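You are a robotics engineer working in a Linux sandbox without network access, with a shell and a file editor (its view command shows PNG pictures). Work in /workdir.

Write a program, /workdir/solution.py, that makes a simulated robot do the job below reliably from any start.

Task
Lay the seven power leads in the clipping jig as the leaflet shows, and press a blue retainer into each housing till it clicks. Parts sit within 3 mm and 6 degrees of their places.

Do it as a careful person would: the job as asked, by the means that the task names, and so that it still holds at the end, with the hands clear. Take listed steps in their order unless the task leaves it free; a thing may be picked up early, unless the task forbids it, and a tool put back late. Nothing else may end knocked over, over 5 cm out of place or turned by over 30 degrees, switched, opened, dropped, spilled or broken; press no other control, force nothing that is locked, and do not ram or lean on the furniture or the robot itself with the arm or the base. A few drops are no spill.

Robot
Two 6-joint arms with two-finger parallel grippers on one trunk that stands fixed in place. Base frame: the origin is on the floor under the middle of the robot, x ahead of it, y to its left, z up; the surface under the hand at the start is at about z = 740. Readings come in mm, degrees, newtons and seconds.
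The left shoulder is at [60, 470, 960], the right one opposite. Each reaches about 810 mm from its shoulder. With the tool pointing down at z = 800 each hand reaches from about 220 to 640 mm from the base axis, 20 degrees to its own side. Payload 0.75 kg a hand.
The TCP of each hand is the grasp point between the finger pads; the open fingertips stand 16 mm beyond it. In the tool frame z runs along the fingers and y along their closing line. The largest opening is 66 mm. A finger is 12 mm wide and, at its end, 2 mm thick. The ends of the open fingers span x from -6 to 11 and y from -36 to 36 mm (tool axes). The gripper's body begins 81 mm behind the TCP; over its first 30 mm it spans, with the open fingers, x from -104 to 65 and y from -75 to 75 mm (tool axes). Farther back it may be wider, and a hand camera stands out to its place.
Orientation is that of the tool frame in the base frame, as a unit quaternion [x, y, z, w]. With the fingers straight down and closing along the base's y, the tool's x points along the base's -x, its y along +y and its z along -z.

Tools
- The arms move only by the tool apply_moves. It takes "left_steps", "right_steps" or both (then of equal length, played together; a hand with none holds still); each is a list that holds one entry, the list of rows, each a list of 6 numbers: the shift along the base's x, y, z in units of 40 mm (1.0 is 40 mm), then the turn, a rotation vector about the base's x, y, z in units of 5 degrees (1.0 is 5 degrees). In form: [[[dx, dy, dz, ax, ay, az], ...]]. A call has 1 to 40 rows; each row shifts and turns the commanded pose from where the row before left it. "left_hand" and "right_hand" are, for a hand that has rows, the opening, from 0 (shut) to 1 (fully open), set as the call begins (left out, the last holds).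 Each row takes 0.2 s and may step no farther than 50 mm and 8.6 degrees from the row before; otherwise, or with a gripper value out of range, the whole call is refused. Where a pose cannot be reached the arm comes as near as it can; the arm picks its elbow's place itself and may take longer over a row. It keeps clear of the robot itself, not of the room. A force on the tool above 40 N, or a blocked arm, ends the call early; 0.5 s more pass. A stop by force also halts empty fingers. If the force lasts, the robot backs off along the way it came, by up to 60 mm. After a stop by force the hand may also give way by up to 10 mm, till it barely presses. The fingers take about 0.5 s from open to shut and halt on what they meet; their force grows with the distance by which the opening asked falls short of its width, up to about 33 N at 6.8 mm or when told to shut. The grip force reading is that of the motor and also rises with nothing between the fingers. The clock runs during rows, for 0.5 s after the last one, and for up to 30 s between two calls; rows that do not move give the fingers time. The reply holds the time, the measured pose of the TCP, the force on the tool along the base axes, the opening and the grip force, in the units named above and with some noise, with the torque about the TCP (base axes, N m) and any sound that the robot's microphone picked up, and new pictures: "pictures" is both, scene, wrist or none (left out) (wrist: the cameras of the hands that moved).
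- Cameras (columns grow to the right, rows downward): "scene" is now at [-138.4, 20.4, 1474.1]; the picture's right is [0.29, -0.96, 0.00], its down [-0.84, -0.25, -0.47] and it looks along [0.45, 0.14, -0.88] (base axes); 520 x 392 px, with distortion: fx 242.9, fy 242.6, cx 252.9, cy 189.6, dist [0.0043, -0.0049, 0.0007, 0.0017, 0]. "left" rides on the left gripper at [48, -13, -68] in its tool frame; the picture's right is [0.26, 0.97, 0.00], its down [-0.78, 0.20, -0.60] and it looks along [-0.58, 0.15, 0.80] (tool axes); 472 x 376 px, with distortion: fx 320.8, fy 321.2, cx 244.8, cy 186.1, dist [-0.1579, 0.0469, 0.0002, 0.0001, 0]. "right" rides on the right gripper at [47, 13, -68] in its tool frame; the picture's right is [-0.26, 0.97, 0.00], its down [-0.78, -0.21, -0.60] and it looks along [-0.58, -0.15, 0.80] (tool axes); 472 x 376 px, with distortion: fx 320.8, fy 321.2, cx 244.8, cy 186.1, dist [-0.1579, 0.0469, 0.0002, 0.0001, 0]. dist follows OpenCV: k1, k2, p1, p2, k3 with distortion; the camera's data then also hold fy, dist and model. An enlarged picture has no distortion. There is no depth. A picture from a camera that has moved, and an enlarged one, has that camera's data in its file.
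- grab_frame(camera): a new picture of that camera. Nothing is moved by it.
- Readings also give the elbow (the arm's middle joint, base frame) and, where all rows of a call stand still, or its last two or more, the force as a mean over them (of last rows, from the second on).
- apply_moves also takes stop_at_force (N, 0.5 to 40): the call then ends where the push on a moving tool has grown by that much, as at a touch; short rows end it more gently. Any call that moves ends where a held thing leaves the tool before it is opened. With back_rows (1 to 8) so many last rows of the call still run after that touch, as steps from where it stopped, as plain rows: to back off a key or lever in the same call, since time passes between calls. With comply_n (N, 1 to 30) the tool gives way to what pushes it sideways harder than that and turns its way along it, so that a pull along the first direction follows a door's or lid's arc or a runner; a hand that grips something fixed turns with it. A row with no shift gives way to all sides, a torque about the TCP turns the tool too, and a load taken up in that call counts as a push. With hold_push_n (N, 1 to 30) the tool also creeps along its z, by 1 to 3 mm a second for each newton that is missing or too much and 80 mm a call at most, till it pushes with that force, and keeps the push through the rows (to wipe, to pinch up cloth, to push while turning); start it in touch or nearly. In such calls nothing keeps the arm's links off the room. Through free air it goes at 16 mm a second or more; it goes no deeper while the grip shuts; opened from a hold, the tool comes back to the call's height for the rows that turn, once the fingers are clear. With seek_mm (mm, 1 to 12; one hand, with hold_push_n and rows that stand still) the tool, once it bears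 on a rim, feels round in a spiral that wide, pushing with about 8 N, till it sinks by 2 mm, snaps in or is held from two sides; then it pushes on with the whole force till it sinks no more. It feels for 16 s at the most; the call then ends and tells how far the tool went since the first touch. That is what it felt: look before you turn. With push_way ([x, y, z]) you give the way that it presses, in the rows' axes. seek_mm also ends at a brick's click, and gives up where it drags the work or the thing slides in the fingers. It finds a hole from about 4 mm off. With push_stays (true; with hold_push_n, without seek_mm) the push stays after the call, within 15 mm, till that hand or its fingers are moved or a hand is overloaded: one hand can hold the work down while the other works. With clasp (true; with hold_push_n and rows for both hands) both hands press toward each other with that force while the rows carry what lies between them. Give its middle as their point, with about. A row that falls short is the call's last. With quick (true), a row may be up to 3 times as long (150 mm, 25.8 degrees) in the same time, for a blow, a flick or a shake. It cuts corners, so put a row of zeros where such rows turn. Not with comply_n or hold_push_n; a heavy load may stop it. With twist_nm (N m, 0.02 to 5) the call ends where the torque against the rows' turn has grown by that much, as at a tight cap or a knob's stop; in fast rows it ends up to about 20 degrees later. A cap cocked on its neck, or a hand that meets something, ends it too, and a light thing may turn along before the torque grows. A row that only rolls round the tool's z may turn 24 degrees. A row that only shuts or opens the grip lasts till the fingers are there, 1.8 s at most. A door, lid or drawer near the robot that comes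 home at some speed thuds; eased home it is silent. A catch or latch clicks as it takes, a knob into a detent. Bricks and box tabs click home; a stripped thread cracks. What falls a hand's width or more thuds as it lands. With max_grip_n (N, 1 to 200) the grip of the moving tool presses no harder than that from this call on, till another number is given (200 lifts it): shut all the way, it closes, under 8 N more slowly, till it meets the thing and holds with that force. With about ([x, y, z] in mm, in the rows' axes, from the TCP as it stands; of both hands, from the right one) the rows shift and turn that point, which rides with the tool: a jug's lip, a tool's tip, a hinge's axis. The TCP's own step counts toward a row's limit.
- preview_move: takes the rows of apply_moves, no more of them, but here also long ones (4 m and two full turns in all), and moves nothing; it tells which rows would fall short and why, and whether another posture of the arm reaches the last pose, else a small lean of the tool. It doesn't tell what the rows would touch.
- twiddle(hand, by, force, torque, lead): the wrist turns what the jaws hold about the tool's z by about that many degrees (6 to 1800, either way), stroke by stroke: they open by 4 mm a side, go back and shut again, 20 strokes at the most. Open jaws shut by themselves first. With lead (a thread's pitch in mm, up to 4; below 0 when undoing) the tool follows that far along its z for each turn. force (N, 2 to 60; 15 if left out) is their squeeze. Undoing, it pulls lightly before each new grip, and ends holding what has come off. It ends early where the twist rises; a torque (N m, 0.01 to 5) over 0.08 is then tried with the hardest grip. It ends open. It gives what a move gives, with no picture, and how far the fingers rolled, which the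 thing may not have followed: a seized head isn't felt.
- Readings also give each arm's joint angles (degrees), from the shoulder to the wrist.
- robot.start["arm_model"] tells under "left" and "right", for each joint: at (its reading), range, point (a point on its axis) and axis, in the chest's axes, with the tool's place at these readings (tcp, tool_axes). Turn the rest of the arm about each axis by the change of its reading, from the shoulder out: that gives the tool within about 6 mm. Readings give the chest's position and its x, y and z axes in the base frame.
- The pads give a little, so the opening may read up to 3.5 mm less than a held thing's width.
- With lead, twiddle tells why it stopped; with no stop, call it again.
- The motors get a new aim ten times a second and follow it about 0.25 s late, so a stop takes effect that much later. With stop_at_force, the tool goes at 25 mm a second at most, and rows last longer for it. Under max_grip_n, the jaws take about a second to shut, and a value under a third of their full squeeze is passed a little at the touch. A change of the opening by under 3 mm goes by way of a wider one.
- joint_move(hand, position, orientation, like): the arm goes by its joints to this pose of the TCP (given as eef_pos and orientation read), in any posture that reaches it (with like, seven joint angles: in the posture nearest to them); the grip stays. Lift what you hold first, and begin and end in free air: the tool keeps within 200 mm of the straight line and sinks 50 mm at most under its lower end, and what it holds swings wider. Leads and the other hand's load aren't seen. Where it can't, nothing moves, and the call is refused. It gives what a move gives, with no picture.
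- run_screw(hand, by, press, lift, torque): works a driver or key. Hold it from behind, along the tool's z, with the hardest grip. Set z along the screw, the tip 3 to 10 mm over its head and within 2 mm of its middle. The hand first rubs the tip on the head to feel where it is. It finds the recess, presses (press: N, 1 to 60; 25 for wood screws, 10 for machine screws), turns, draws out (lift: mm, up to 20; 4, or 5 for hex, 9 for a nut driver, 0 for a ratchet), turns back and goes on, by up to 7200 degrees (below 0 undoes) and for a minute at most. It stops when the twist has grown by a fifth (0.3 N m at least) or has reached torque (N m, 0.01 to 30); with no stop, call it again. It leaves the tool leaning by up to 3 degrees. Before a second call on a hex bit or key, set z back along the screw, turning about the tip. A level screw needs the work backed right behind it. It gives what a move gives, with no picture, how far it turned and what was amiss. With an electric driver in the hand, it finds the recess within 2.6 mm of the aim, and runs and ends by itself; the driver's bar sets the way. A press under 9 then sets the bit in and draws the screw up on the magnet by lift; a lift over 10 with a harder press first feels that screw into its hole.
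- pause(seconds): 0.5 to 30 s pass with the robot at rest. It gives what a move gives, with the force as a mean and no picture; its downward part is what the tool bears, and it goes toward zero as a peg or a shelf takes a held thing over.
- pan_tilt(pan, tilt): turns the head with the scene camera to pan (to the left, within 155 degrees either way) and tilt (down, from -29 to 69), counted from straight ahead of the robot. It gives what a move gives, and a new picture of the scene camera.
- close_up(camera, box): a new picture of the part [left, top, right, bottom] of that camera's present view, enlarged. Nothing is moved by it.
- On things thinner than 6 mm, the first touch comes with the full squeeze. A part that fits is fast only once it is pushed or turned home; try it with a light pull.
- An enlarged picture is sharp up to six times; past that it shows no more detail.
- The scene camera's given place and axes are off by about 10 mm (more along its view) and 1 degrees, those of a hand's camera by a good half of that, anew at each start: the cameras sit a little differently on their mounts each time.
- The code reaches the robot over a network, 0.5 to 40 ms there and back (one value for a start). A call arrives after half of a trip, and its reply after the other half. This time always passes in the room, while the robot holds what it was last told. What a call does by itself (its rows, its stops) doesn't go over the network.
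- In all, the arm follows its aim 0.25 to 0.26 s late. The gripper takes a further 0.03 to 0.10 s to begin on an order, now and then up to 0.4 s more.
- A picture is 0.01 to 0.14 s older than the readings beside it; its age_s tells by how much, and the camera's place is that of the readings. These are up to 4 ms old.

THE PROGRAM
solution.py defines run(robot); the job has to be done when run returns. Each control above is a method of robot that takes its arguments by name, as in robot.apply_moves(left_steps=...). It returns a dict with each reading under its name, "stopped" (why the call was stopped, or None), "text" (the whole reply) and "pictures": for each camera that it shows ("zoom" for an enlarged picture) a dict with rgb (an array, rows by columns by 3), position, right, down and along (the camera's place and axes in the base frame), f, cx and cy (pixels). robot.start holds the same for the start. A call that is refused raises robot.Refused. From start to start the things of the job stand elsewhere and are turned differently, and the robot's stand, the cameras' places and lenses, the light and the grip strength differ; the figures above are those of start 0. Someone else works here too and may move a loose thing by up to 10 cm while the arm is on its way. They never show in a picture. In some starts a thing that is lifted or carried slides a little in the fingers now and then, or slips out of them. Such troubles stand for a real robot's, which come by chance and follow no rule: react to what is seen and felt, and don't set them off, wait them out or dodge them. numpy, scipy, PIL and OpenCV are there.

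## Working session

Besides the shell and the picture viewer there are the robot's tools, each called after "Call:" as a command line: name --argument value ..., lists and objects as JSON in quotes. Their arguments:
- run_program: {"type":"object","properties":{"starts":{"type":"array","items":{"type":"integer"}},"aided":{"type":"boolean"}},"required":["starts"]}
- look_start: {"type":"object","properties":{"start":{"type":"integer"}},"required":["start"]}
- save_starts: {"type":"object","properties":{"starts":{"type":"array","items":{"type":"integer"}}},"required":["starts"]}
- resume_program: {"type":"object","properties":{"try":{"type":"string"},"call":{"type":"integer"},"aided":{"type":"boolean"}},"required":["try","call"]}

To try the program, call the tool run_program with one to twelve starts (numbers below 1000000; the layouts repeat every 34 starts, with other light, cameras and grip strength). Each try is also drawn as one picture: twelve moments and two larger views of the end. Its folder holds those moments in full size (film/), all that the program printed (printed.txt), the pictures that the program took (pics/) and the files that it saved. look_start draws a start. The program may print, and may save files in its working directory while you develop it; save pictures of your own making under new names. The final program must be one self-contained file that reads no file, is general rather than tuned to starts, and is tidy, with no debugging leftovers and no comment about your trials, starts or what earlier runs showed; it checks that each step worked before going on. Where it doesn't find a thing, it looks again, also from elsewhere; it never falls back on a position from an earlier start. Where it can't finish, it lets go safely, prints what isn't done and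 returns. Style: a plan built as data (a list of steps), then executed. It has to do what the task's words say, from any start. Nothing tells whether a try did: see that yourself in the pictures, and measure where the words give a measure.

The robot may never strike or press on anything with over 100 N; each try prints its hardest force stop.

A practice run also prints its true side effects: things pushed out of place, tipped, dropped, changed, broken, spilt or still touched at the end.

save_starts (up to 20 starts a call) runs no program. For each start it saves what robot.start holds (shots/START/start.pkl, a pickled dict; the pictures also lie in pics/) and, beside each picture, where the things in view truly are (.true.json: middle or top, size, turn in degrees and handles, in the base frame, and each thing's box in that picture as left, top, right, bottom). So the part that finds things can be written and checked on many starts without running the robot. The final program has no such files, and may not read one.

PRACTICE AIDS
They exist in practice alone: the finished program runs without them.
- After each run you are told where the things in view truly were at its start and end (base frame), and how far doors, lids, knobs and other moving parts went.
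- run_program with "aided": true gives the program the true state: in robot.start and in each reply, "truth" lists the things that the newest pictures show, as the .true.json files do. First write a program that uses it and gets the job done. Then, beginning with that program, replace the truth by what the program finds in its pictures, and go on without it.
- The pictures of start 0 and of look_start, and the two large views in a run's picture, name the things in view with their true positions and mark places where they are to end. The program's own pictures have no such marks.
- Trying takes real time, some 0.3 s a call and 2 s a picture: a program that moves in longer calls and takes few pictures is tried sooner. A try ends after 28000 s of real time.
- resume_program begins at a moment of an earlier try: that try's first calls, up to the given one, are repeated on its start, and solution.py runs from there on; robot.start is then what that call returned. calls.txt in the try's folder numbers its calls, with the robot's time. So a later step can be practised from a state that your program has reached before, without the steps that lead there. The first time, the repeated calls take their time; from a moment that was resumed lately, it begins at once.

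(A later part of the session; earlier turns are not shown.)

```bash
cd /workdir/dev; cat src/6_job.py | tail -n +331; cat build.sh x_short.py hooks.py ev.sh
```

```text
    def press(self, nest):
        """Pushes a started retainer home with the shut fingertips."""
        back = carry(nest_pose(nest) @ SEATED, (-9, 0, 4))
        hand, corner = self.nearer_hand(back), np.array([-TIP_HALF_WIDTH, 0, TIP])
        poses = [shift(*back) @ lean @ shift(*-corner) for lean in leans_toward(hand, back, 0, 35)]
        pose = min(poses[:14], key=lambda pose: hand.strain(shift(3) @ pose) + abs(heading(pose @ DOWN)) / 5)
        self.make_way(hand)
        hand.swing_to(shift(-35, 0, 30) @ pose, pose)
        hand.glide(shift(-35, 0, 30) @ pose)
        self.take_bearings(hand)
        hand.glide(shift(-35, 0, 4) @ pose, pace=8, **hand.opened(0))
        hand.glide(shift(-20) @ pose, pace=4)
        hand.snapped = False
        self.creep(hand, corner, shift(*back))
        self.push_home(hand)
        hand.move(shift(-10) @ pose, shift(-20, 0, 35) @ pose, pace=10)
        self.examine(hand, nest, CLIPPED)

    @staticmethod
    def creep(hand, point, goal):
        """Steers a point of the tool along the goal's x axis till it is there or held up; tells how far it got."""
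        misses = [carry(inverse(goal) @ hand.pose, point)]
        for _ in range(20):
            x, y, z = misses[-1]
            if x > 1 or hand.snapped or len(misses) > 3 and x < misses[-3][0] + 1.2:
                break
            gain = 0.6 if x < -11 else 0
            hand.nudge(goal[:3, :3] @ (2, -gain * y, -gain * z))
            misses.append(carry(inverse(goal) @ hand.pose, point))
        return misses[-1][0]

    @staticmethod
    def push_home(hand):
        """Pushes ever harder till the click, then slackens without drawing back."""
        slack = hand.aimed_angles()
        for force in (2, 4, 6, 8, 10, 13):
            hand.lean(slack, (force, 0, 0))
            if hand.snapped:
                break
        hand.lean(slack, (0, 0, 0))

    def inspect(self, nest):
        """Looks closely at what a nest holds."""
        point = carry(nest_pose(nest), (5, 0, 0))
        hand = self.nearer_hand(point)
        pose = viewpoint(hand, point, 45, 0, 25)
        self.make_way(hand)
        if hand.parked or distance(hand.pose, pose) > 100:
            hand.swing_to(pose)
        hand.move(pose)
        self.examine(hand, nest, self.states[nest])

    def examine(self, hand, nest, expected):
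        """Sets a nest's state by pictures from where the hand is."""
        hand.fingers(53)
        self.take_bearings(hand)
        picture, state = hand.look(self.furniture(), carry(nest_pose(nest), (8, 0, 10)), 2), EMPTY
        housing = fit(picture, HOUSING, inverse(picture.pose) @ nest_pose(nest), NEAR_A_NEST, (5, 2))
        if housing.holds(0.55) and (np.abs(housing.change) < (2, 1.5, 1.8, 4, 4, 4)).all():
            state = LAID
            picture.screens.append((HOUSING, housing.pose))
            retainer = fit(picture, RETAINER, housing.pose @ SEATED, IN_A_HOUSING, (5, 2))
            if retainer.holds(0.5) and retainer.change[0] > -10 and picture.is_blue(carry(retainer.pose, (-6, 0, 8))):
                state = CLIPPED if expected == CLIPPED and retainer.change[0] > -1.2 else STARTED
        if min(state, STARTED) != min(expected, STARTED):
            self.loose = None
        self.states[nest] = state

    # ---- setbacks

    def recover(self):
        """Frees both hands after a setback: a held thing is put back where it came from, unless it is in place."""
        self.loose = None
        for hand in self.hands:
            if hand.holding:
                pose, origin = hand.pose @ hand.grip, self.taken[-1].pose
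                if all(distance(pose, nest_pose(nest) @ hand.load.seat) > 8 for nest in NESTS):
                    hand.move(*(at_height(at, CARRY_HEIGHT) @ inverse(hand.grip) for at in (pose, origin)))
                    hand.move(origin @ inverse(hand.grip), pace=5)
                    hand.relax()
            if hand.load:
                self.let_go(hand)

    def plan(self):
        """The steps that are left: leads first, the nests farthest to either side first."""
        order = sorted(NESTS, key=lambda nest: -abs(carry(inverse(self.hands[0].base), (0, nest * NEST_PITCH, 0))[1]))
        across = sorted(NESTS, reverse=order[-1] > order[0])
        return ([("lay", nest) for nest in order if self.states[nest] < LAID]
                + [("clip", nest) for nest in across if self.states[nest] < CLIPPED]
                + [("inspect", nest) for nest in across[::-1]])


PREPARATION = [("survey",), ("calibrate", "right"), ("calibrate", "left")]


def execute(job, steps, attempts=4):
    """Runs each step till it works or its attempts are used up; tells whether all of them worked."""
    worked = True
    for action, *arguments in steps:
        for _ in range(attempts):
            try:
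                getattr(job, action)(*arguments)
                break
            except (Setback, job.robot.Refused) as trouble:
                print(f"{action}: {trouble}")
                with suppress(Setback, job.robot.Refused):
                    job.recover()
        else:
            worked = False
    return worked


def run(robot):
    job = Job(robot)
    if execute(job, PREPARATION):
        for _ in range(3):
            if min(job.states.values()) < CLIPPED:
                execute(job, job.plan())
    execute(job, [("make_way", None)])
    for nest, state in job.states.items():
        if state < CLIPPED:
            print(f"not done: nest {nest + 4} from the right lacks its {'retainer' if state else 'lead and retainer'}")
#!/bin/bash
cd /workdir/dev
if [ "$1" = final ]; then cat src/*.py > ../solution.py; else cat src/*.py dbg.py hooks.py $1 > ../solution.py; fi
python3 -c "
import ast;ast.parse(open('/workdir/solution.py').read())"
def _run(robot):
    job=Job(robot)
    execute(job,PREPARATION)
    plan=job.plan()
    lays=[s for s in plan if s[0]=='lay'];lays=[lays[0],lays[3]]
    execute(job,lays+[('clip',n) for _,n in lays]+[('inspect',n) for _,n in lays],attempts=2)

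# ======== development hooks
import os, traceback, functools
MOVES=[];LOG=[];ROBOT=[None];NFIT=[0]
def say(*a): print('%6.1f'%(ROBOT[0].clock),*a)
NAMES={id(JIG):'jig',id(HOUSING):'hou',id(RETAINER):'ret'}
class Spy:
    def __init__(s,r): s._r=r;s.start=r.start;s.Refused=r.Refused;s.clock=0;s.n=0
    def __getattr__(s,name):
        def call(**kw):
            try: r=getattr(s._r,name)(**kw)
            except s.Refused as e:
                LOG.append((name,kw,str(e)));say('  !! refused',name,e);raise
            s.n+=1;s.clock=r.get('clock',s.clock)
            LOG.append((name,kw,dict(r,pictures={c:{k:v for k,v in d.items() if k!='rgb'} for c,d in r.get('pictures',{}).items()})))
            for k in (r if name!='preview_move' else ()):
                if k not in KEYS and k not in('stopped','pictures','truth') and 'allow' not in k and 'mean' not in k and 'times' not in k and k not in('taken','stops so far') and not k.startswith('stop'): say('  !!',k,r[k])
            if r.get('stopped'): say('  !! stopped',r['stopped'])
            return r
        return call
KEYS={'clock','text','chest position','chest axes','head pan, tilt'}|{h+'_'+k for h in SIDES for k in('eef_pos','orientation','force','torque','gripper_width','grasp_force','joint angles','elbow')}
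_fit=fit
def fit(picture,shape,prior,doubt,*a,**k):
    f=_fit(picture,shape,prior,doubt,*a,**k);NFIT[0]+=1
    say('   fit#%d'%NFIT[0],'call',ROBOT[0].n,NAMES.get(id(shape),'fingers'),'sup %.2f/%d'%(f.support,f.edges),'d',f.change,'chi %.1f'%np.sqrt(f.change@np.linalg.solve(doubt,f.change)))
    MOVES.append((NFIT[0],ROBOT[0].n,NAMES.get(id(shape),'fingers'),picture.pose,f.pose,prior,picture.grain,[(NAMES.get(id(x),1 if x is FINGERS[1] else -1),T) for x,T in picture.screens],sys._getframe(1).f_code.co_name,f.support))
    if not OFFLINE or os.environ.get('DRAW'): cv2.imwrite('fit%03d.jpg'%NFIT[0],sketch(picture,[(shape,f.pose)],2 if picture.size[0]<600 else 1))
    return f
_move=Hand.move
def held(s): return ['held',difference(np.eye(4),s.pose@s.grip).round(1)] if s.load else []
def move(s,*poses,**k):
    out=_move(s,*poses,**k)
    tip=carry(s.pose,(0,0,TIP))
    say('  mv',s.side[0],'tip',tip.round(1),'err',(tip-carry(poses[-1],(0,0,TIP))).round(1),'b',s.bias.round(1),'F',np.round(s.reply[s.side+'_force']),'w',s.opening,*held(s))
    return out
Hand.move=move
_nudge=Hand.nudge
def nudge(s,step):
    _nudge(s,step);say('  nudge',np.round(step,1),'tip',carry(s.pose,(0,0,TIP)).round(1),'F',np.round(s.reply[s.side+'_force']),*held(s))
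Hand.nudge=nudge
_lean=Hand.lean
def lean(s,slack,force):
    _lean(s,slack,force);say('  lean',force[0],'tip',carry(s.pose,(0,0,TIP)).round(1),'F',np.round(s.reply[s.side+'_force']),*held(s))
Hand.lean=lean
def traced(cls,name):
    f=getattr(cls,name)
    def g(s,*a,**k):
        say(name,*[x.side if isinstance(x,Hand) else x.name if isinstance(x,Kind) else difference(np.eye(4),x).round()[[0,1,2,5]] if isinstance(x,np.ndarray) and x.shape==(4,4) else x for x in a if not isinstance(x,Picture)],'call',ROBOT[0].n)
        return f(s,*a,**k)
    setattr(cls,name,g)
for n in ('survey','calibrate','lay','clip','put_down','recover','inspect','press','insert'):
    if hasattr(Job,n): traced(Job,n)
_app=Job.approach
def approach(s,thing,way):
    say('approach',way.hand.side,thing.kind.name,difference(np.eye(4),thing.pose).round(),'cost %.1f'%way.cost,'grasp',difference(DOWN,way.grasp)[3:].round(),'skew',round(heading(way.skew)),'end',difference(np.eye(4),way.end).round(),'RELAY'*way.relay,'stretch %.0f %.0f'%(way.hand.stretch(thing.pose@way.skew@way.grasp),way.hand.stretch(way.end@way.grasp)),'call',ROBOT[0].n)
    r=_app(s,thing,way);say('   spotted',difference(np.eye(4),thing.pose),r);return r
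Job.approach=approach
_me=Job.measure
def measure(s,hand,thing,e):
    _me(s,hand,thing,e);say('   measured',difference(np.eye(4),thing.pose))
Job.measure=measure
_ex=Job.examine
def examine(s,hand,nest,expected):
    _ex(s,hand,nest,expected);say('examined',nest,s.states[nest],'' if s.states[nest]==expected else 'EXPECTED %d'%expected)
Job.examine=examine
_obs=Hand.observe
def observe(s,picture,shape,*a,**k):
    p=_obs(s,picture,shape,*a,**k)
    if shape is not JIG and p is not None: say('   seen',difference(np.eye(4),p))
    return p
Hand.observe=observe
_sight=sightings
def sightings(o,kind,*a,**k):
    r=_sight(o,kind,*a,**k);say('   sight',kind.name,*['%.2f(%.0f,%.0f,%.0f)'%(s,*T[:2,3],heading(T)) for s,T in r]);return r
_run=run;_init=Job.__init__;JOB=[None]
def init(s,r): JOB[0]=s;_init(s,r)
Job.__init__=init
OFFLINE=False
def run(robot):
    ROBOT[0]=Spy(robot)
    if not OFFLINE and robot.start.get('clock')!=0:
        ROBOT[0].start=dict(robot.pause(seconds=0.5),pictures={h:robot.grab_frame(camera=h)['pictures'][h] for h in SIDES})
    try: _run(ROBOT[0])
    except Exception: traceback.print_exc(file=sys.stdout)
    for h in JOB[0].hands: say(h.side,'errors',h.errors)
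    say('END',JOB[0].states,'calls',ROBOT[0].n)
    print('\n'*700)
    if not OFFLINE: pickle.dump((ROBOT[0].start,LOG),open('log.pkl','wb'));pickle.dump(MOVES,open('fits.pkl','wb'))
#!/bin/bash
# events of a run: ev.sh DIR [max lines]
grep -E '^[a-z_]+: |!!|approach|examined|END|Trace|Error|not done' $1/printed.txt | grep -v 'heard snap' | cut -c1-170 | head -${2:-40}
```

```bash
cd /workdir/dev; cat dbg.py replay.py; ls /workdir /workdir/tries 2>/dev/null | head -60
```

```text
import pickle, json, sys, time
np.set_printoptions(suppress=True,precision=2,linewidth=170)
def sketch(p,items,sc=2,gamma=0.7,crop=None):
    im=((p.soft[...,::-1].clip(0,255)/255.)**gamma*255).astype(np.uint8)
    im=cv2.resize(im,None,fx=sc,fy=sc,interpolation=cv2.INTER_CUBIC)
    for (shape,T),col in zip(items,[(0,0,255),(0,200,0),(255,0,255),(0,255,255)]*19):
        for a,b in p.pixels(carry(T,p.visible_edges(shape,T))):
            f=lambda u:tuple(np.round(((u+0.5)*sc-0.5)*16).astype(int).tolist())
            cv2.line(im,f(a),f(b),col,1,cv2.LINE_AA,4)
    return im
"""python3 dev/replay.py RUN [upto-call] : reruns the current sources against a run's recorded replies"""
import glob,sys,os
src=''.join(open(f).read() for f in sorted(glob.glob('/workdir/dev/src/*.py'))+['/workdir/dev/dbg.py','/workdir/dev/hooks.py'])
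def setup(run_dir,own=False):
    g={'__name__':'sol'}
    text=open(run_dir+'/solution.py').read() if own else src
    open('/tmp/sol.py','w').write(text);exec(compile(text,'/tmp/sol.py','exec'),g);g['OFFLINE']=True
    return g
def load_pics(run_dir,log):
    import cv2
    files=[f for f in sorted(glob.glob(run_dir+'/pics/*.png'),key=lambda f:int(os.path.basename(f).split('_')[0])) if not os.path.basename(f).startswith('000_')]
    slots=[(c,d) for n,k,r in log if not isinstance(r,str) for c,d in r.get('pictures',{}).items()]
    assert len(files)==len(slots),(len(files),len(slots))
    for f,(c,d) in zip(files,slots):
        assert f.endswith(c+'.png')
        d['file']=f
        if 'rgb' not in d: d['rgb']=cv2.imread(f)[...,::-1]
class Done(BaseException): pass
def play(run_dir,upto=10**9,own=False,quiet=False,patch=None):
    g=setup(run_dir,own)
    if patch: patch(g)
    start,log=g['pickle'].load(open(run_dir+'/log.pkl','rb'))
    load_pics(run_dir,log)
    class Fake:
        Refused=type('Refused',(Exception,),{})
        def __init__(s): s.start=start;s.i=0
        def __getattr__(s,n):
            def call(**k):
                if s.i>=min(upto,len(log)) or log[s.i][0]!=n: raise Done
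                s.i+=1
                if isinstance(log[s.i-1][2],str): raise s.Refused(log[s.i-1][2])
                return log[s.i-1][2]
            return call
    if quiet: g['say']=lambda *a:None
    try: g['run'](Fake())
    except Done: pass
    return g,g['JOB'][0],log
if __name__=='__main__': play(sys.argv[1],int(sys.argv[2]) if len(sys.argv)>2 else 10**9)
/workdir:
dev
pics
runs
shots
solution.py
start0
```

```bash
cd /workdir; ls runs | tail; ls runs/019* ; grep -n '!!' runs/019*/*/printed.txt runs/019*/printed.txt 2>/dev/null | cut -c1-260 | head -40
```

```text
015_start5
016_start0
016_start13
016_start5
016_start6
017_start6
018_start13
019_start0
019_start13
019_start5
runs/019_start0:
calls.txt
film
film.png
fit001.jpg
fit002.jpg
fit003.jpg
fit004.jpg
fit005.jpg
fit006.jpg
fit007.jpg
fit008.jpg
fit009.jpg
fit010.jpg
fit011.jpg
fit012.jpg
fit013.jpg
fit014.jpg
fit015.jpg
fit016.jpg
fit017.jpg
fit018.jpg
fit019.jpg
fit020.jpg
fit021.jpg
fit022.jpg
fit023.jpg
fit024.jpg
fit025.jpg
fit026.jpg
fit027.jpg
fit028.jpg
fit029.jpg
fit030.jpg
fit031.jpg
fit032.jpg
fit033.jpg
fit034.jpg
fit035.jpg
fit036.jpg
fit037.jpg
fit038.jpg
fit039.jpg
fit040.jpg
fit041.jpg
fit042.jpg
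fit043.jpg
fit044.jpg
fit045.jpg
fit046.jpg
fit047.jpg
fit048.jpg
fit049.jpg
fit050.jpg
fit051.jpg
fit052.jpg
fit053.jpg
fit054.jpg
fit055.jpg
fit056.jpg
fit057.jpg
fit058.jpg
fit059.jpg
fit060.jpg
fit061.jpg
fit062.jpg
fit063.jpg
fit064.jpg
fit065.jpg
fit066.jpg
fit067.jpg
fit068.jpg
fit069.jpg
fit070.jpg
fit071.jpg
fit072.jpg
fit073.jpg
fit074.jpg
fit075.jpg
fits.pkl
log.pkl
pics
printed.txt
solution.py

runs/019_start13:
calls.txt
film
film.png
fit001.jpg
fit002.jpg
fit003.jpg
fit004.jpg
fit005.jpg
fit006.jpg
fit007.jpg
fit008.jpg
fit009.jpg
fit010.jpg
fit011.jpg
fit012.jpg
fit013.jpg
fit014.jpg
fit015.jpg
fit016.jpg
fit017.jpg
fit018.jpg
fit019.jpg
fit020.jpg
fit021.jpg
fit022.jpg
fit023.jpg
fit024.jpg
fit025.jpg
fit026.jpg
fit027.jpg
fit028.jpg
fit029.jpg
fit030.jpg
fit031.jpg
fit032.jpg
fit033.jpg
fit034.jpg
fit035.jpg
fit036.jpg
fit037.jpg
fit038.jpg
fit039.jpg
fit040.jpg
fit041.jpg
fit042.jpg
fit043.jpg
fit044.jpg
fit045.jpg
fit046.jpg
fit047.jpg
fit048.jpg
fit049.jpg
fit050.jpg
fit051.jpg
fit052.jpg
fit053.jpg
fit054.jpg
fit055.jpg
fit056.jpg
fit057.jpg
fit058.jpg
fit059.jpg
fit060.jpg
fit061.jpg
fit062.jpg
fit063.jpg
fit064.jpg
fit065.jpg
fit066.jpg
fit067.jpg
fit068.jpg
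fit069.jpg
fit070.jpg
fit071.jpg
fit072.jpg
fit073.jpg
fit074.jpg
fit075.jpg
fit076.jpg
fit077.jpg
fit078.jpg
fit079.jpg
fit080.jpg
fit081.jpg
fit082.jpg
fit083.jpg
fit084.jpg
fit085.jpg
fit086.jpg
fit087.jpg
fit088.jpg
fit089.jpg
fit090.jpg
fit091.jpg
fits.pkl
log.pkl
pics
printed.txt
solution.py

runs/019_start5:
calls.txt
film
film.png
fit001.jpg
fit002.jpg
fit003.jpg
fit004.jpg
fit005.jpg
fit006.jpg
fit007.jpg
fit008.jpg
fit009.jpg
fit010.jpg
fit011.jpg
fit012.jpg
fit013.jpg
fit014.jpg
fit015.jpg
fit016.jpg
fit017.jpg
fit018.jpg
fit019.jpg
fit020.jpg
fit021.jpg
fit022.jpg
fit023.jpg
fit024.jpg
fit025.jpg
fit026.jpg
fit027.jpg
fit028.jpg
fit029.jpg
fit030.jpg
fit031.jpg
fit032.jpg
fit033.jpg
fit034.jpg
fit035.jpg
fit036.jpg
fit037.jpg
fit038.jpg
fit039.jpg
fit040.jpg
fit041.jpg
fit042.jpg
fit043.jpg
fit044.jpg
fit045.jpg
fit046.jpg
fit047.jpg
fit048.jpg
fit049.jpg
fit050.jpg
fit051.jpg
fit052.jpg
fit053.jpg
fit054.jpg
fit055.jpg
fit056.jpg
fit057.jpg
fit058.jpg
fit059.jpg
fit060.jpg
fit061.jpg
fit062.jpg
fit063.jpg
fit064.jpg
fit065.jpg
fit066.jpg
fit067.jpg
fit068.jpg
fit069.jpg
fit070.jpg
fit071.jpg
fit072.jpg
fit073.jpg
fit074.jpg
fit075.jpg
fit076.jpg
fit077.jpg
fit078.jpg
fit079.jpg
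fit080.jpg
fits.pkl
log.pkl
pics
printed.txt
solution.py
runs/019_start0/printed.txt:125: 135.0   !! heard snap
runs/019_start0/printed.txt:127: 135.8   !! heard pop
runs/019_start0/printed.txt:151: 157.5   !! heard snap
runs/019_start0/printed.txt:203: 193.6   !! heard snap
runs/019_start13/printed.txt:117: 132.1   !! left hand out of reach, approached as far as the arm can row 15 (row 15: joint 6 at its end (1 is at the shoulder); short by 7.0 mm and 2.0 degrees)
runs/019_start13/printed.txt:125: 150.1   !! left hand out of reach, approached as far as the arm can row 3 (row 3: the arm would meet the robot's body; short by 18.0 mm and 6.0 degrees)
runs/019_start13/printed.txt:189: 200.5   !! heard snap
runs/019_start13/printed.txt:245: 247.6   !! heard snap
runs/019_start5/printed.txt:126: 129.9   !! heard snap
runs/019_start5/printed.txt:129: 132.2   !! heard pop
runs/019_start5/printed.txt:151: 152.2   !! heard snap
runs/019_start5/printed.txt:231: 218.6   !! heard snap
```

```bash
cd /workdir; sed -n 95,150p runs/019_start13/printed.txt | cut -c1-230
```

```text
 112.0    fit#40 call 99 ret sup 0.95/94 d [ 0.87  0.89 -3.36  2.96 -3.06 -0.86] chi 0.8
 112.0    fit#41 call 99 ret sup 0.95/94 d [ 1.34  2.05 -3.51  2.81 -2.98 -1.85] chi 1.0
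 112.0    fit#42 call 100 ret sup 0.95/98 d [ 0.26  0.1  -0.97 -0.75  1.41 -0.03] chi 0.5
 112.0    fit#43 call 100 ret sup 0.94/98 d [-0.09 -0.22 -0.07  0.16 -0.25 -0.51] chi 0.7
 112.0    measured [-268.13  113.22   -0.37    0.17   -0.24    6.59]
 112.0    spotted [-268.13  113.22   -0.37    0.17   -0.24    6.59] False
 112.0 approach left retainer [-273.  152.    0.    0.   -0.   11.] cost 28.0 grasp [ -16.   -0. -179.] skew 0 end [-120.  278.   -6.    0.    0.  -60.] RELAY stretch 336 382 call 100
 115.8   mv l tip [-281.2  110.6   80.5] err [-0.1 -0.3  0.5] b [-0.5  0.9 -0.5] F [ 0. -0. -6.] w 53.1
 120.6   mv l tip [-272.8  151.8   46.3] err [ 0.3  0.3 -0.5] b [0. 0. 0.] F [ 1. -2.  3.] w 53.1
 120.6    sight retainer
 120.6    fit#44 call 104 ret sup 0.80/122 d [-6.88 -2.93 -1.06  0.79  2.36 -0.18] chi 2.3
 120.6    fit#45 call 105 ret sup 0.95/126 d [ 0.58  0.14  1.15  0.62 -1.23 -0.45] chi 0.6
 120.6    fit#46 call 105 ret sup 0.94/126 d [ 0.15 -0.06  0.17  0.68  0.21  0.17] chi 1.4
 120.6    measured [-278.13  147.77    0.3     0.66    0.28   10.71]
 120.6    spotted [-278.13  147.77    0.3     0.66    0.28   10.71] True
 123.0   mv l tip [-283.4  147.2   17.8] err [-0.1  0.6  0.4] b [ 0.2  0.1 -0.3] F [ 1. -2.  3.] w 30.1
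 123.0    fit#47 call 107 ret sup 0.96/126 d [ 0.2   0.3   0.62  0.78  0.62 -0.08] chi 0.4
 123.0    fit#48 call 107 ret sup 0.96/126 d [ 0.08 -0.07  0.05  0.62  0.18  0.1 ] chi 1.3
 123.0    measured [-277.89  148.04    0.97    0.6     0.24   10.74]
 125.1   mv l tip [-286.   146.5    4.3] err [-0.2 -0.   0.5] b [ 0.1  0.5 -0. ] F [ 1. -2.  5.] w 30.1
 128.3   mv l tip [-286.6  146.3   29.7] err [-0.3 -0.1 -1.2] b [-0.   0.5  0.2] F [-0.  2. -7.] w 18.9 held [-278.5  147.8   26.4    0.9    0.5   10.5]
 128.3    fit#49 call 111 ret sup 0.92/111 d [ 1.84 -0.78  1.53  0.65 -1.39 -3.9 ] chi 3.4
 132.1   !! left hand out of reach, approached as far as the arm can row 15 (row 15: joint 6 at its end (1 is at the shoulder); short by 7.0 mm and 2.0 degrees)
 132.1   mv l tip [-185.2  235.4   29.6] err [-60.3 -50.9  -0.5] b [-0.2  0.5 -0.4] F [-6.  4.  1.] w 18.9 held [-177.   229.7   27.4    0.6    0.4  -34.2]
 132.1 put_down left [-120.  278.   -6.  -60.] call 112
 135.4   mv l tip [-182.4  236.2    8.2] err [-57.5 -50.1   0.1] b [-1.8 -1.2 -0.8] F [-2.  2.  2.] w 18.9 held [-174.1  230.5    6.1    1.    -0.   -34.1]
 135.4    fit#50 call 114 ret sup 0.84/110 d [ 0.11 -0.75 -0.03  0.73 -0.82 -3.81] chi 3.2
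 142.1   mv l tip [-180.3  238.    -4.3] err [-55.4 -48.3  -0. ] b [-3.5 -2.8 -0.8] F [-5.  4.  1.] w 18.9 held [-172.   232.3   -6.5    1.5   -0.5  -34.2]
 147.7   mv l tip [-282.1  143.4   34. ] err [-56.  -47.1  -0.4] b [-3.5 -2.8 -0.8] F [-0.  0. -6.] w 33.9
 147.7 approach left retainer [-120.  278.   -6.    0.    0.  -60.] cost 0.0 grasp [  0. -30.   0.] skew 0 end [-36. 120.   6.   0.   0.   0.]  stretch 278 427 call 118
 150.1   !! left hand out of reach, approached as far as the arm can row 3 (row 3: the arm would meet the robot's body; short by 18.0 mm and 6.0 degrees)
 150.1   mv l tip [-306.8  118.8   47.7] err [-24.7 -24.6 -32.3] b [-4.  -4.  -1.1] F [ 2. -1. -5.] w 33.9
 155.5   mv l tip [-134.4  302.4   37.7] err [ 0.1 -0.3  0.9] b [0. 0. 0.] F [ 1. -1.  2.] w 52.8
 155.5    sight retainer
 155.5    fit#51 call 122 ret sup 0.38/71 d [-19.59  -7.72  26.46   3.97  15.35   0.53] chi 7.0
 155.5    fit#52 call 123 ret sup 0.51/68 d [ 1.3  -0.87  0.41  0.59  6.18 -0.76] chi 1.9
clip: the retainer is not where it was seen
 155.5 recover call 123
 155.5 clip 3 call 123
 155.5 survey call 123
 157.8   mv l tip [-134.8  302.1   79.5] err [-0.4 -0.3 -0.5] b [ 0.  -0.2  0.5] F [-1. -0. -5.] w 52.8
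 161.9    sight lead 0.97(-71,189,4) 0.96(-22,235,-7) 0.94(-35,120,0) 0.93(-36,-121,0) 0.93(-108,-211,-17) 0.89(-31,-273,-28) 0.69(90,-120,26)
 161.9    sight retainer 0.77(-258,-6,9) 0.76(-264,34,9) 0.76(-270,73,13) 0.75(-247,-83,2) 0.75(-253,-45,9) 0.74(-276,114,9) 0.68(-226,186,-4)
 161.9 insert 3 call 132
 161.9 approach left retainer [-276.  114.    4.    0.    0.    9.] cost 11.6 grasp [ 0. -3.  0.] skew 0 end [-36. 120.   6.   0.   0.   0.]  stretch 349 497 call 132
 167.7   mv l tip [-288.2  114.5   50. ] err [-1.1  2.2 -0.7] b [0. 0. 0.] F [-0.  1.  2.] w 52.8
 167.7    sight retainer 0.81(-275,115,9) 0.59(-269,75,15)
 167.7    fit#53 call 135 ret sup 0.94/94 d [ 0.43  0.19 -3.26  2.08 -3.18 -0.39] chi 0.8
 167.7    fit#54 call 135 ret sup 0.94/94 d [ 1.8   1.24 -3.5   1.83 -3.08 -0.43] chi 0.8
 167.7    fit#55 call 136 ret sup 0.95/98 d [ 0.05  0.16 -0.44 -0.1   1.76  0.22] chi 0.5
 167.7    fit#56 call 136 ret sup 0.94/98 d [ 0.06 -0.12 -0.39  0.29 -0.23 -0.56] chi 0.8
 167.7    measured [-274.62  115.59   -0.07    0.31   -0.2     8.27]
 167.7    spotted [-274.62  115.59   -0.07    0.31   -0.2     8.27] False
 167.7 approach left retainer [-226.  186.    4.    0.    0.   -4.] cost 5.8 grasp [  0. -20.   0.] skew 0 end [-36. 120.   6.   0.   0.   0.]  stretch 274 451 call 136
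 171.2   mv l tip [-287.7  114.    80.1] err [ 0.5 -0.5  0.1] b [-0.6  1.2 -0.4] F [ 0.  0. -6.] w 52.8
 173.9   mv l tip [-233.   185.9   43.9] err [-0.3 -0.2  0.7] b [0. 0. 0.] F [ 0. -2.  3.] w 52.8
```

```bash
cd /workdir; sed -n 96,160p runs/019_start0/printed.txt | cut -c1-200
```

```text
 110.6    measured [-199.88   65.51    0.39    0.33    0.41   -7.26]
 112.6   mv l tip [-205.9   66.5    5.1] err [0.5 0.2 0.3] b [-0.6 -0.3 -0.7] F [-3.  3.  4.] w 30.0
 115.9   mv l tip [-206.2   67.3   33. ] err [-0.4  0.9  0.2] b [-0.3 -0.2 -0.6] F [ 4. -5. -3.] w 18.7 held [-200.2   66.3   28.2    0.6    0.6   -7.4]
 115.9    fit#42 call 101 ret sup 0.98/54 d [-0.76  0.41  0.55 -0.01  3.36 -0.34] chi 1.2
 119.2   mv l tip [-91.  117.4  32.7] err [-0.4 -2.1  0.9] b [-0.5  0.3 -0.4] F [-6.  4.  3.] w 18.7 held [-85.4 117.8  28.9  -0.2   0.   -0.4]
 119.2    fit#43 call 103 jig sup 0.93/167 d [-0.19  0.66  0.5   0.21 -0.03  0.05] chi 0.9
 119.2    fit#44 call 104 ret sup 0.96/54 d [ 0.03  0.26  0.37 -0.   -1.74 -0.38] chi 0.7
 121.2   mv l tip [-83.3 119.6  13.9] err [ 0.7 -0.1 -0.1] b [-0.6 -0.9  0.1] F [-5.  2.  3.] w 18.7 held [-77.8 119.9  10.2   0.1   0.   -0.2]
 122.5   mv l tip [-70.8 120.8  10.1] err [-1.8  1.1  0.1] b [-0.2 -1.   0.1] F [-6.  3.  3.] w 18.7 held [-65.3 121.1   6.4   0.    0.2  -0.3]
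 122.5    fit#45 call 107 jig sup 0.88/51 d [ 0.08  0.58 -0.33  0.03  0.04  0.09] chi 0.8
 122.5    fit#46 call 108 ret sup 0.94/54 d [-0.2   0.29  0.13  0.13  0.03 -0.11] chi 0.7
 122.5    fit#47 call 108 hou sup 0.90/31 d [ 0.1  -0.66 -0.04 -0.01 -0.02  0.03] chi 1.4
 122.5    seen [-36.47 119.53  -0.01   0.    -0.01   0.07]
 123.6   nudge [ 2.  -0.5 -0.3] tip [-67.8 119.5  10. ] F [-6.  3.  3.] held [-62.5 119.8   6.5   0.    0.1  -0.1]
 124.3   nudge [ 2.   0.1 -0.1] tip [-65.7 119.6   9.2] F [-6.  2.  3.] held [-60.4 119.9   5.7   0.    0.1  -0.2]
 125.0   nudge [2.  0.1 0.4] tip [-63.  118.7   9.2] F [-5.  2.  3.] held [-57.7 119.    5.7  -0.    0.2  -0.1]
 125.7   nudge [2.  0.6 0.4] tip [-61.1 120.4   9.3] F [-6.  4.  3.] held [-55.8 120.6   5.8   0.    0.3  -0.1]
 126.4   nudge [ 2.  -0.4  0.3] tip [-59.1 119.6  10.8] F [-6.  3.  3.] held [-53.8 119.9   7.2  -0.    0.3  -0.1]
 127.2   nudge [ 2.   0.1 -0.5] tip [-58.1 119.7   9.9] F [-6.  4.  3.] held [-52.8 120.    6.4  -0.    0.3  -0.1]
 127.9   nudge [ 2.  0. -0.] tip [-56.  118.9  10. ] F [-6.  3.  4.] held [-50.7 119.2   6.4   0.    0.3  -0.1]
 128.6   nudge [ 2.   0.5 -0. ] tip [-54.3 119.4   9.1] F [-6.  4.  2.] held [-49.  119.7   5.6   0.    0.4  -0. ]
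 129.3   nudge [2.  0.2 0.5] tip [-52.4 119.8  10.7] F [-6.  3.  2.] held [-47.1 120.1   7.2   0.    0.3  -0.1]
 130.0   nudge [2. 0. 0.] tip [-50.9 119.6  10.4] F [-6.  3.  2.] held [-45.6 119.9   6.8   0.1   0.4  -0.1]
 130.7   nudge [2. 0. 0.] tip [-48.2 120.    9.9] F [-6.  3.  3.] held [-42.9 120.3   6.4   0.1   0.5  -0.1]
 131.4   nudge [2. 0. 0.] tip [-46.4 120.    9.9] F [-7.  3.  3.] held [-41.1 120.3   6.4   0.1   0.5  -0.1]
 132.2   nudge [2. 0. 0.] tip [-44.7 120.2   9.4] F [-6.  3.  3.] held [-39.4 120.5   5.9   0.2   0.5  -0.1]
 132.9   nudge [2. 0. 0.] tip [-41.9 119.8  10.1] F [-6.  3.  3.] held [-36.6 120.1   6.5   0.1   0.5  -0.1]
 133.6   nudge [2. 0. 0.] tip [-41.2 119.4   9.4] F [-8.  4.  3.] held [-35.9 119.7   5.9   0.2   0.6  -0.1]
 134.3   nudge [2. 0. 0.] tip [-40.7 119.5   8.5] F [-13.   4.   6.] held [-35.5 119.8   5.    0.2   0.8   0. ]
 135.0   !! heard snap
 135.0   lean 2 tip [-40.6 119.2   8.6] F [-12.   4.   6.] held [-35.3 119.6   5.    0.3   0.7   0.2]
 135.8   !! heard pop
 135.8   lean 0 tip [-40.7 119.    8.5] F [-10.   4.   8.] held [-35.5 119.3   4.9   0.4   0.7  -0. ]
 139.0   mv l tip [-58.  120.3  42.7] err [ 1.3  0.4 -0.8] b [-1.2 -0.3  0.2] F [ 7. -4. -5.] w 33.9
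 140.1    fit#48 call 130 jig sup 0.83/275 d [ 0.3  -0.38 -0.17 -0.03  0.   -0.02] chi 1.2
 140.1    fit#49 call 131 hou sup 0.92/104 d [ 0.09 -0.29  0.21  0.52 -0.03  0.83] chi 0.5
 140.1    fit#50 call 131 ret sup 0.76/62 d [-7.11  0.29 -0.06  0.13 -3.16  0.79] chi 2.5
 140.1 examined 3 2 
 140.1 press 3 call 131
 142.3   mv l tip [-57.8 118.9  81.1] err [ 1.4 -2.   1.1] b [-0.5 -0.1 -0.2] F [ 3. -2. -5.] w 52.6
 145.1   mv l tip [-85.1 122.4  37.5] err [-0.7  2.4 -0.1] b [0. 0. 0.] F [ 1. -0.  2.] w 52.6
 145.1    fit#51 call 135 jig sup 0.77/177 d [ 0.15 -0.51 -0.01 -0.12 -0.    0.  ] chi 0.9
 147.3   mv l tip [-84.9 118.8  12.3] err [-0.5 -1.2  0.8] b [-0.4  1.3 -0. ] F [-4.  3.  5.] w 0.0
 148.9   mv l tip [-69.4 119.5   8. ] err [ 0.  -0.5  0.5] b [-0.6  0.6  0.4] F [-6.  3.  3.] w 0.0
 149.6   nudge [ 2.   0.3 -0.3] tip [-68.1 119.1   7.6] F [-6.  2.  4.]
 150.3   nudge [ 2.   0.5 -0. ] tip [-65.9 119.8   7.8] F [-5.  2.  4.]
 151.0   nudge [ 2.   0.1 -0.1] tip [-64.3 118.7   7.2] F [-5.  2.  4.]
 151.7   nudge [2.  0.8 0.2] tip [-62.3 121.1   7.4] F [-6.  3.  3.]
 152.4   nudge [ 2.  -0.6  0.1] tip [-60.7 119.4   7.8] F [-6.  2.  3.]
 153.2   nudge [ 2.   0.3 -0.2] tip [-58.8 118.9   7. ] F [-5.  3.  3.]
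 153.9   nudge [2. 0. 0.] tip [-55.9 119.2   7.3] F [-5.  3.  2.]
 154.6   nudge [2. 0. 0.] tip [-55.3 119.2   6.7] F [-6.  3.  3.]
 155.3   nudge [2. 0. 0.] tip [-52.8 121.    5.9] F [-6.  3.  3.]
 156.0   nudge [2. 0. 0.] tip [-51.3 120.    5.5] F [-6.  3.  4.]
 156.8   nudge [2. 0. 0.] tip [-51.1 119.4   4.4] F [-8.  4.  3.]
 157.5   !! heard snap
 157.5   nudge [2. 0. 0.] tip [-50.  118.9   3.6] F [-11.   4.   5.]
 158.2   lean 2 tip [-49.5 119.    3.1] F [-11.   4.   5.]
 158.9   lean 0 tip [-49.7 118.4   3.3] F [-9.  3.  5.]
 161.2   mv l tip [-69.6 120.4  42.6] err [-0.1  0.4  0. ] b [-0.5  0.3  0.8] F [ 6. -3. -6.] w 0.0
 162.3    fit#52 call 154 jig sup 0.85/256 d [ 0.21  0.14 -0.05  0.04 -0.02  0.01] chi 0.6
 162.3    fit#53 call 155 hou sup 0.94/102 d [ 0.47 -0.15  0.56  0.81 -0.22  0.44] chi 0.6
 162.3    fit#54 call 155 ret sup 0.90/31 d [ 1.06  0.1  -0.08  0.1  -2.47  0.27] chi 1.3
 162.3 examined 3 3 
 162.3 clip 0 call 155
```

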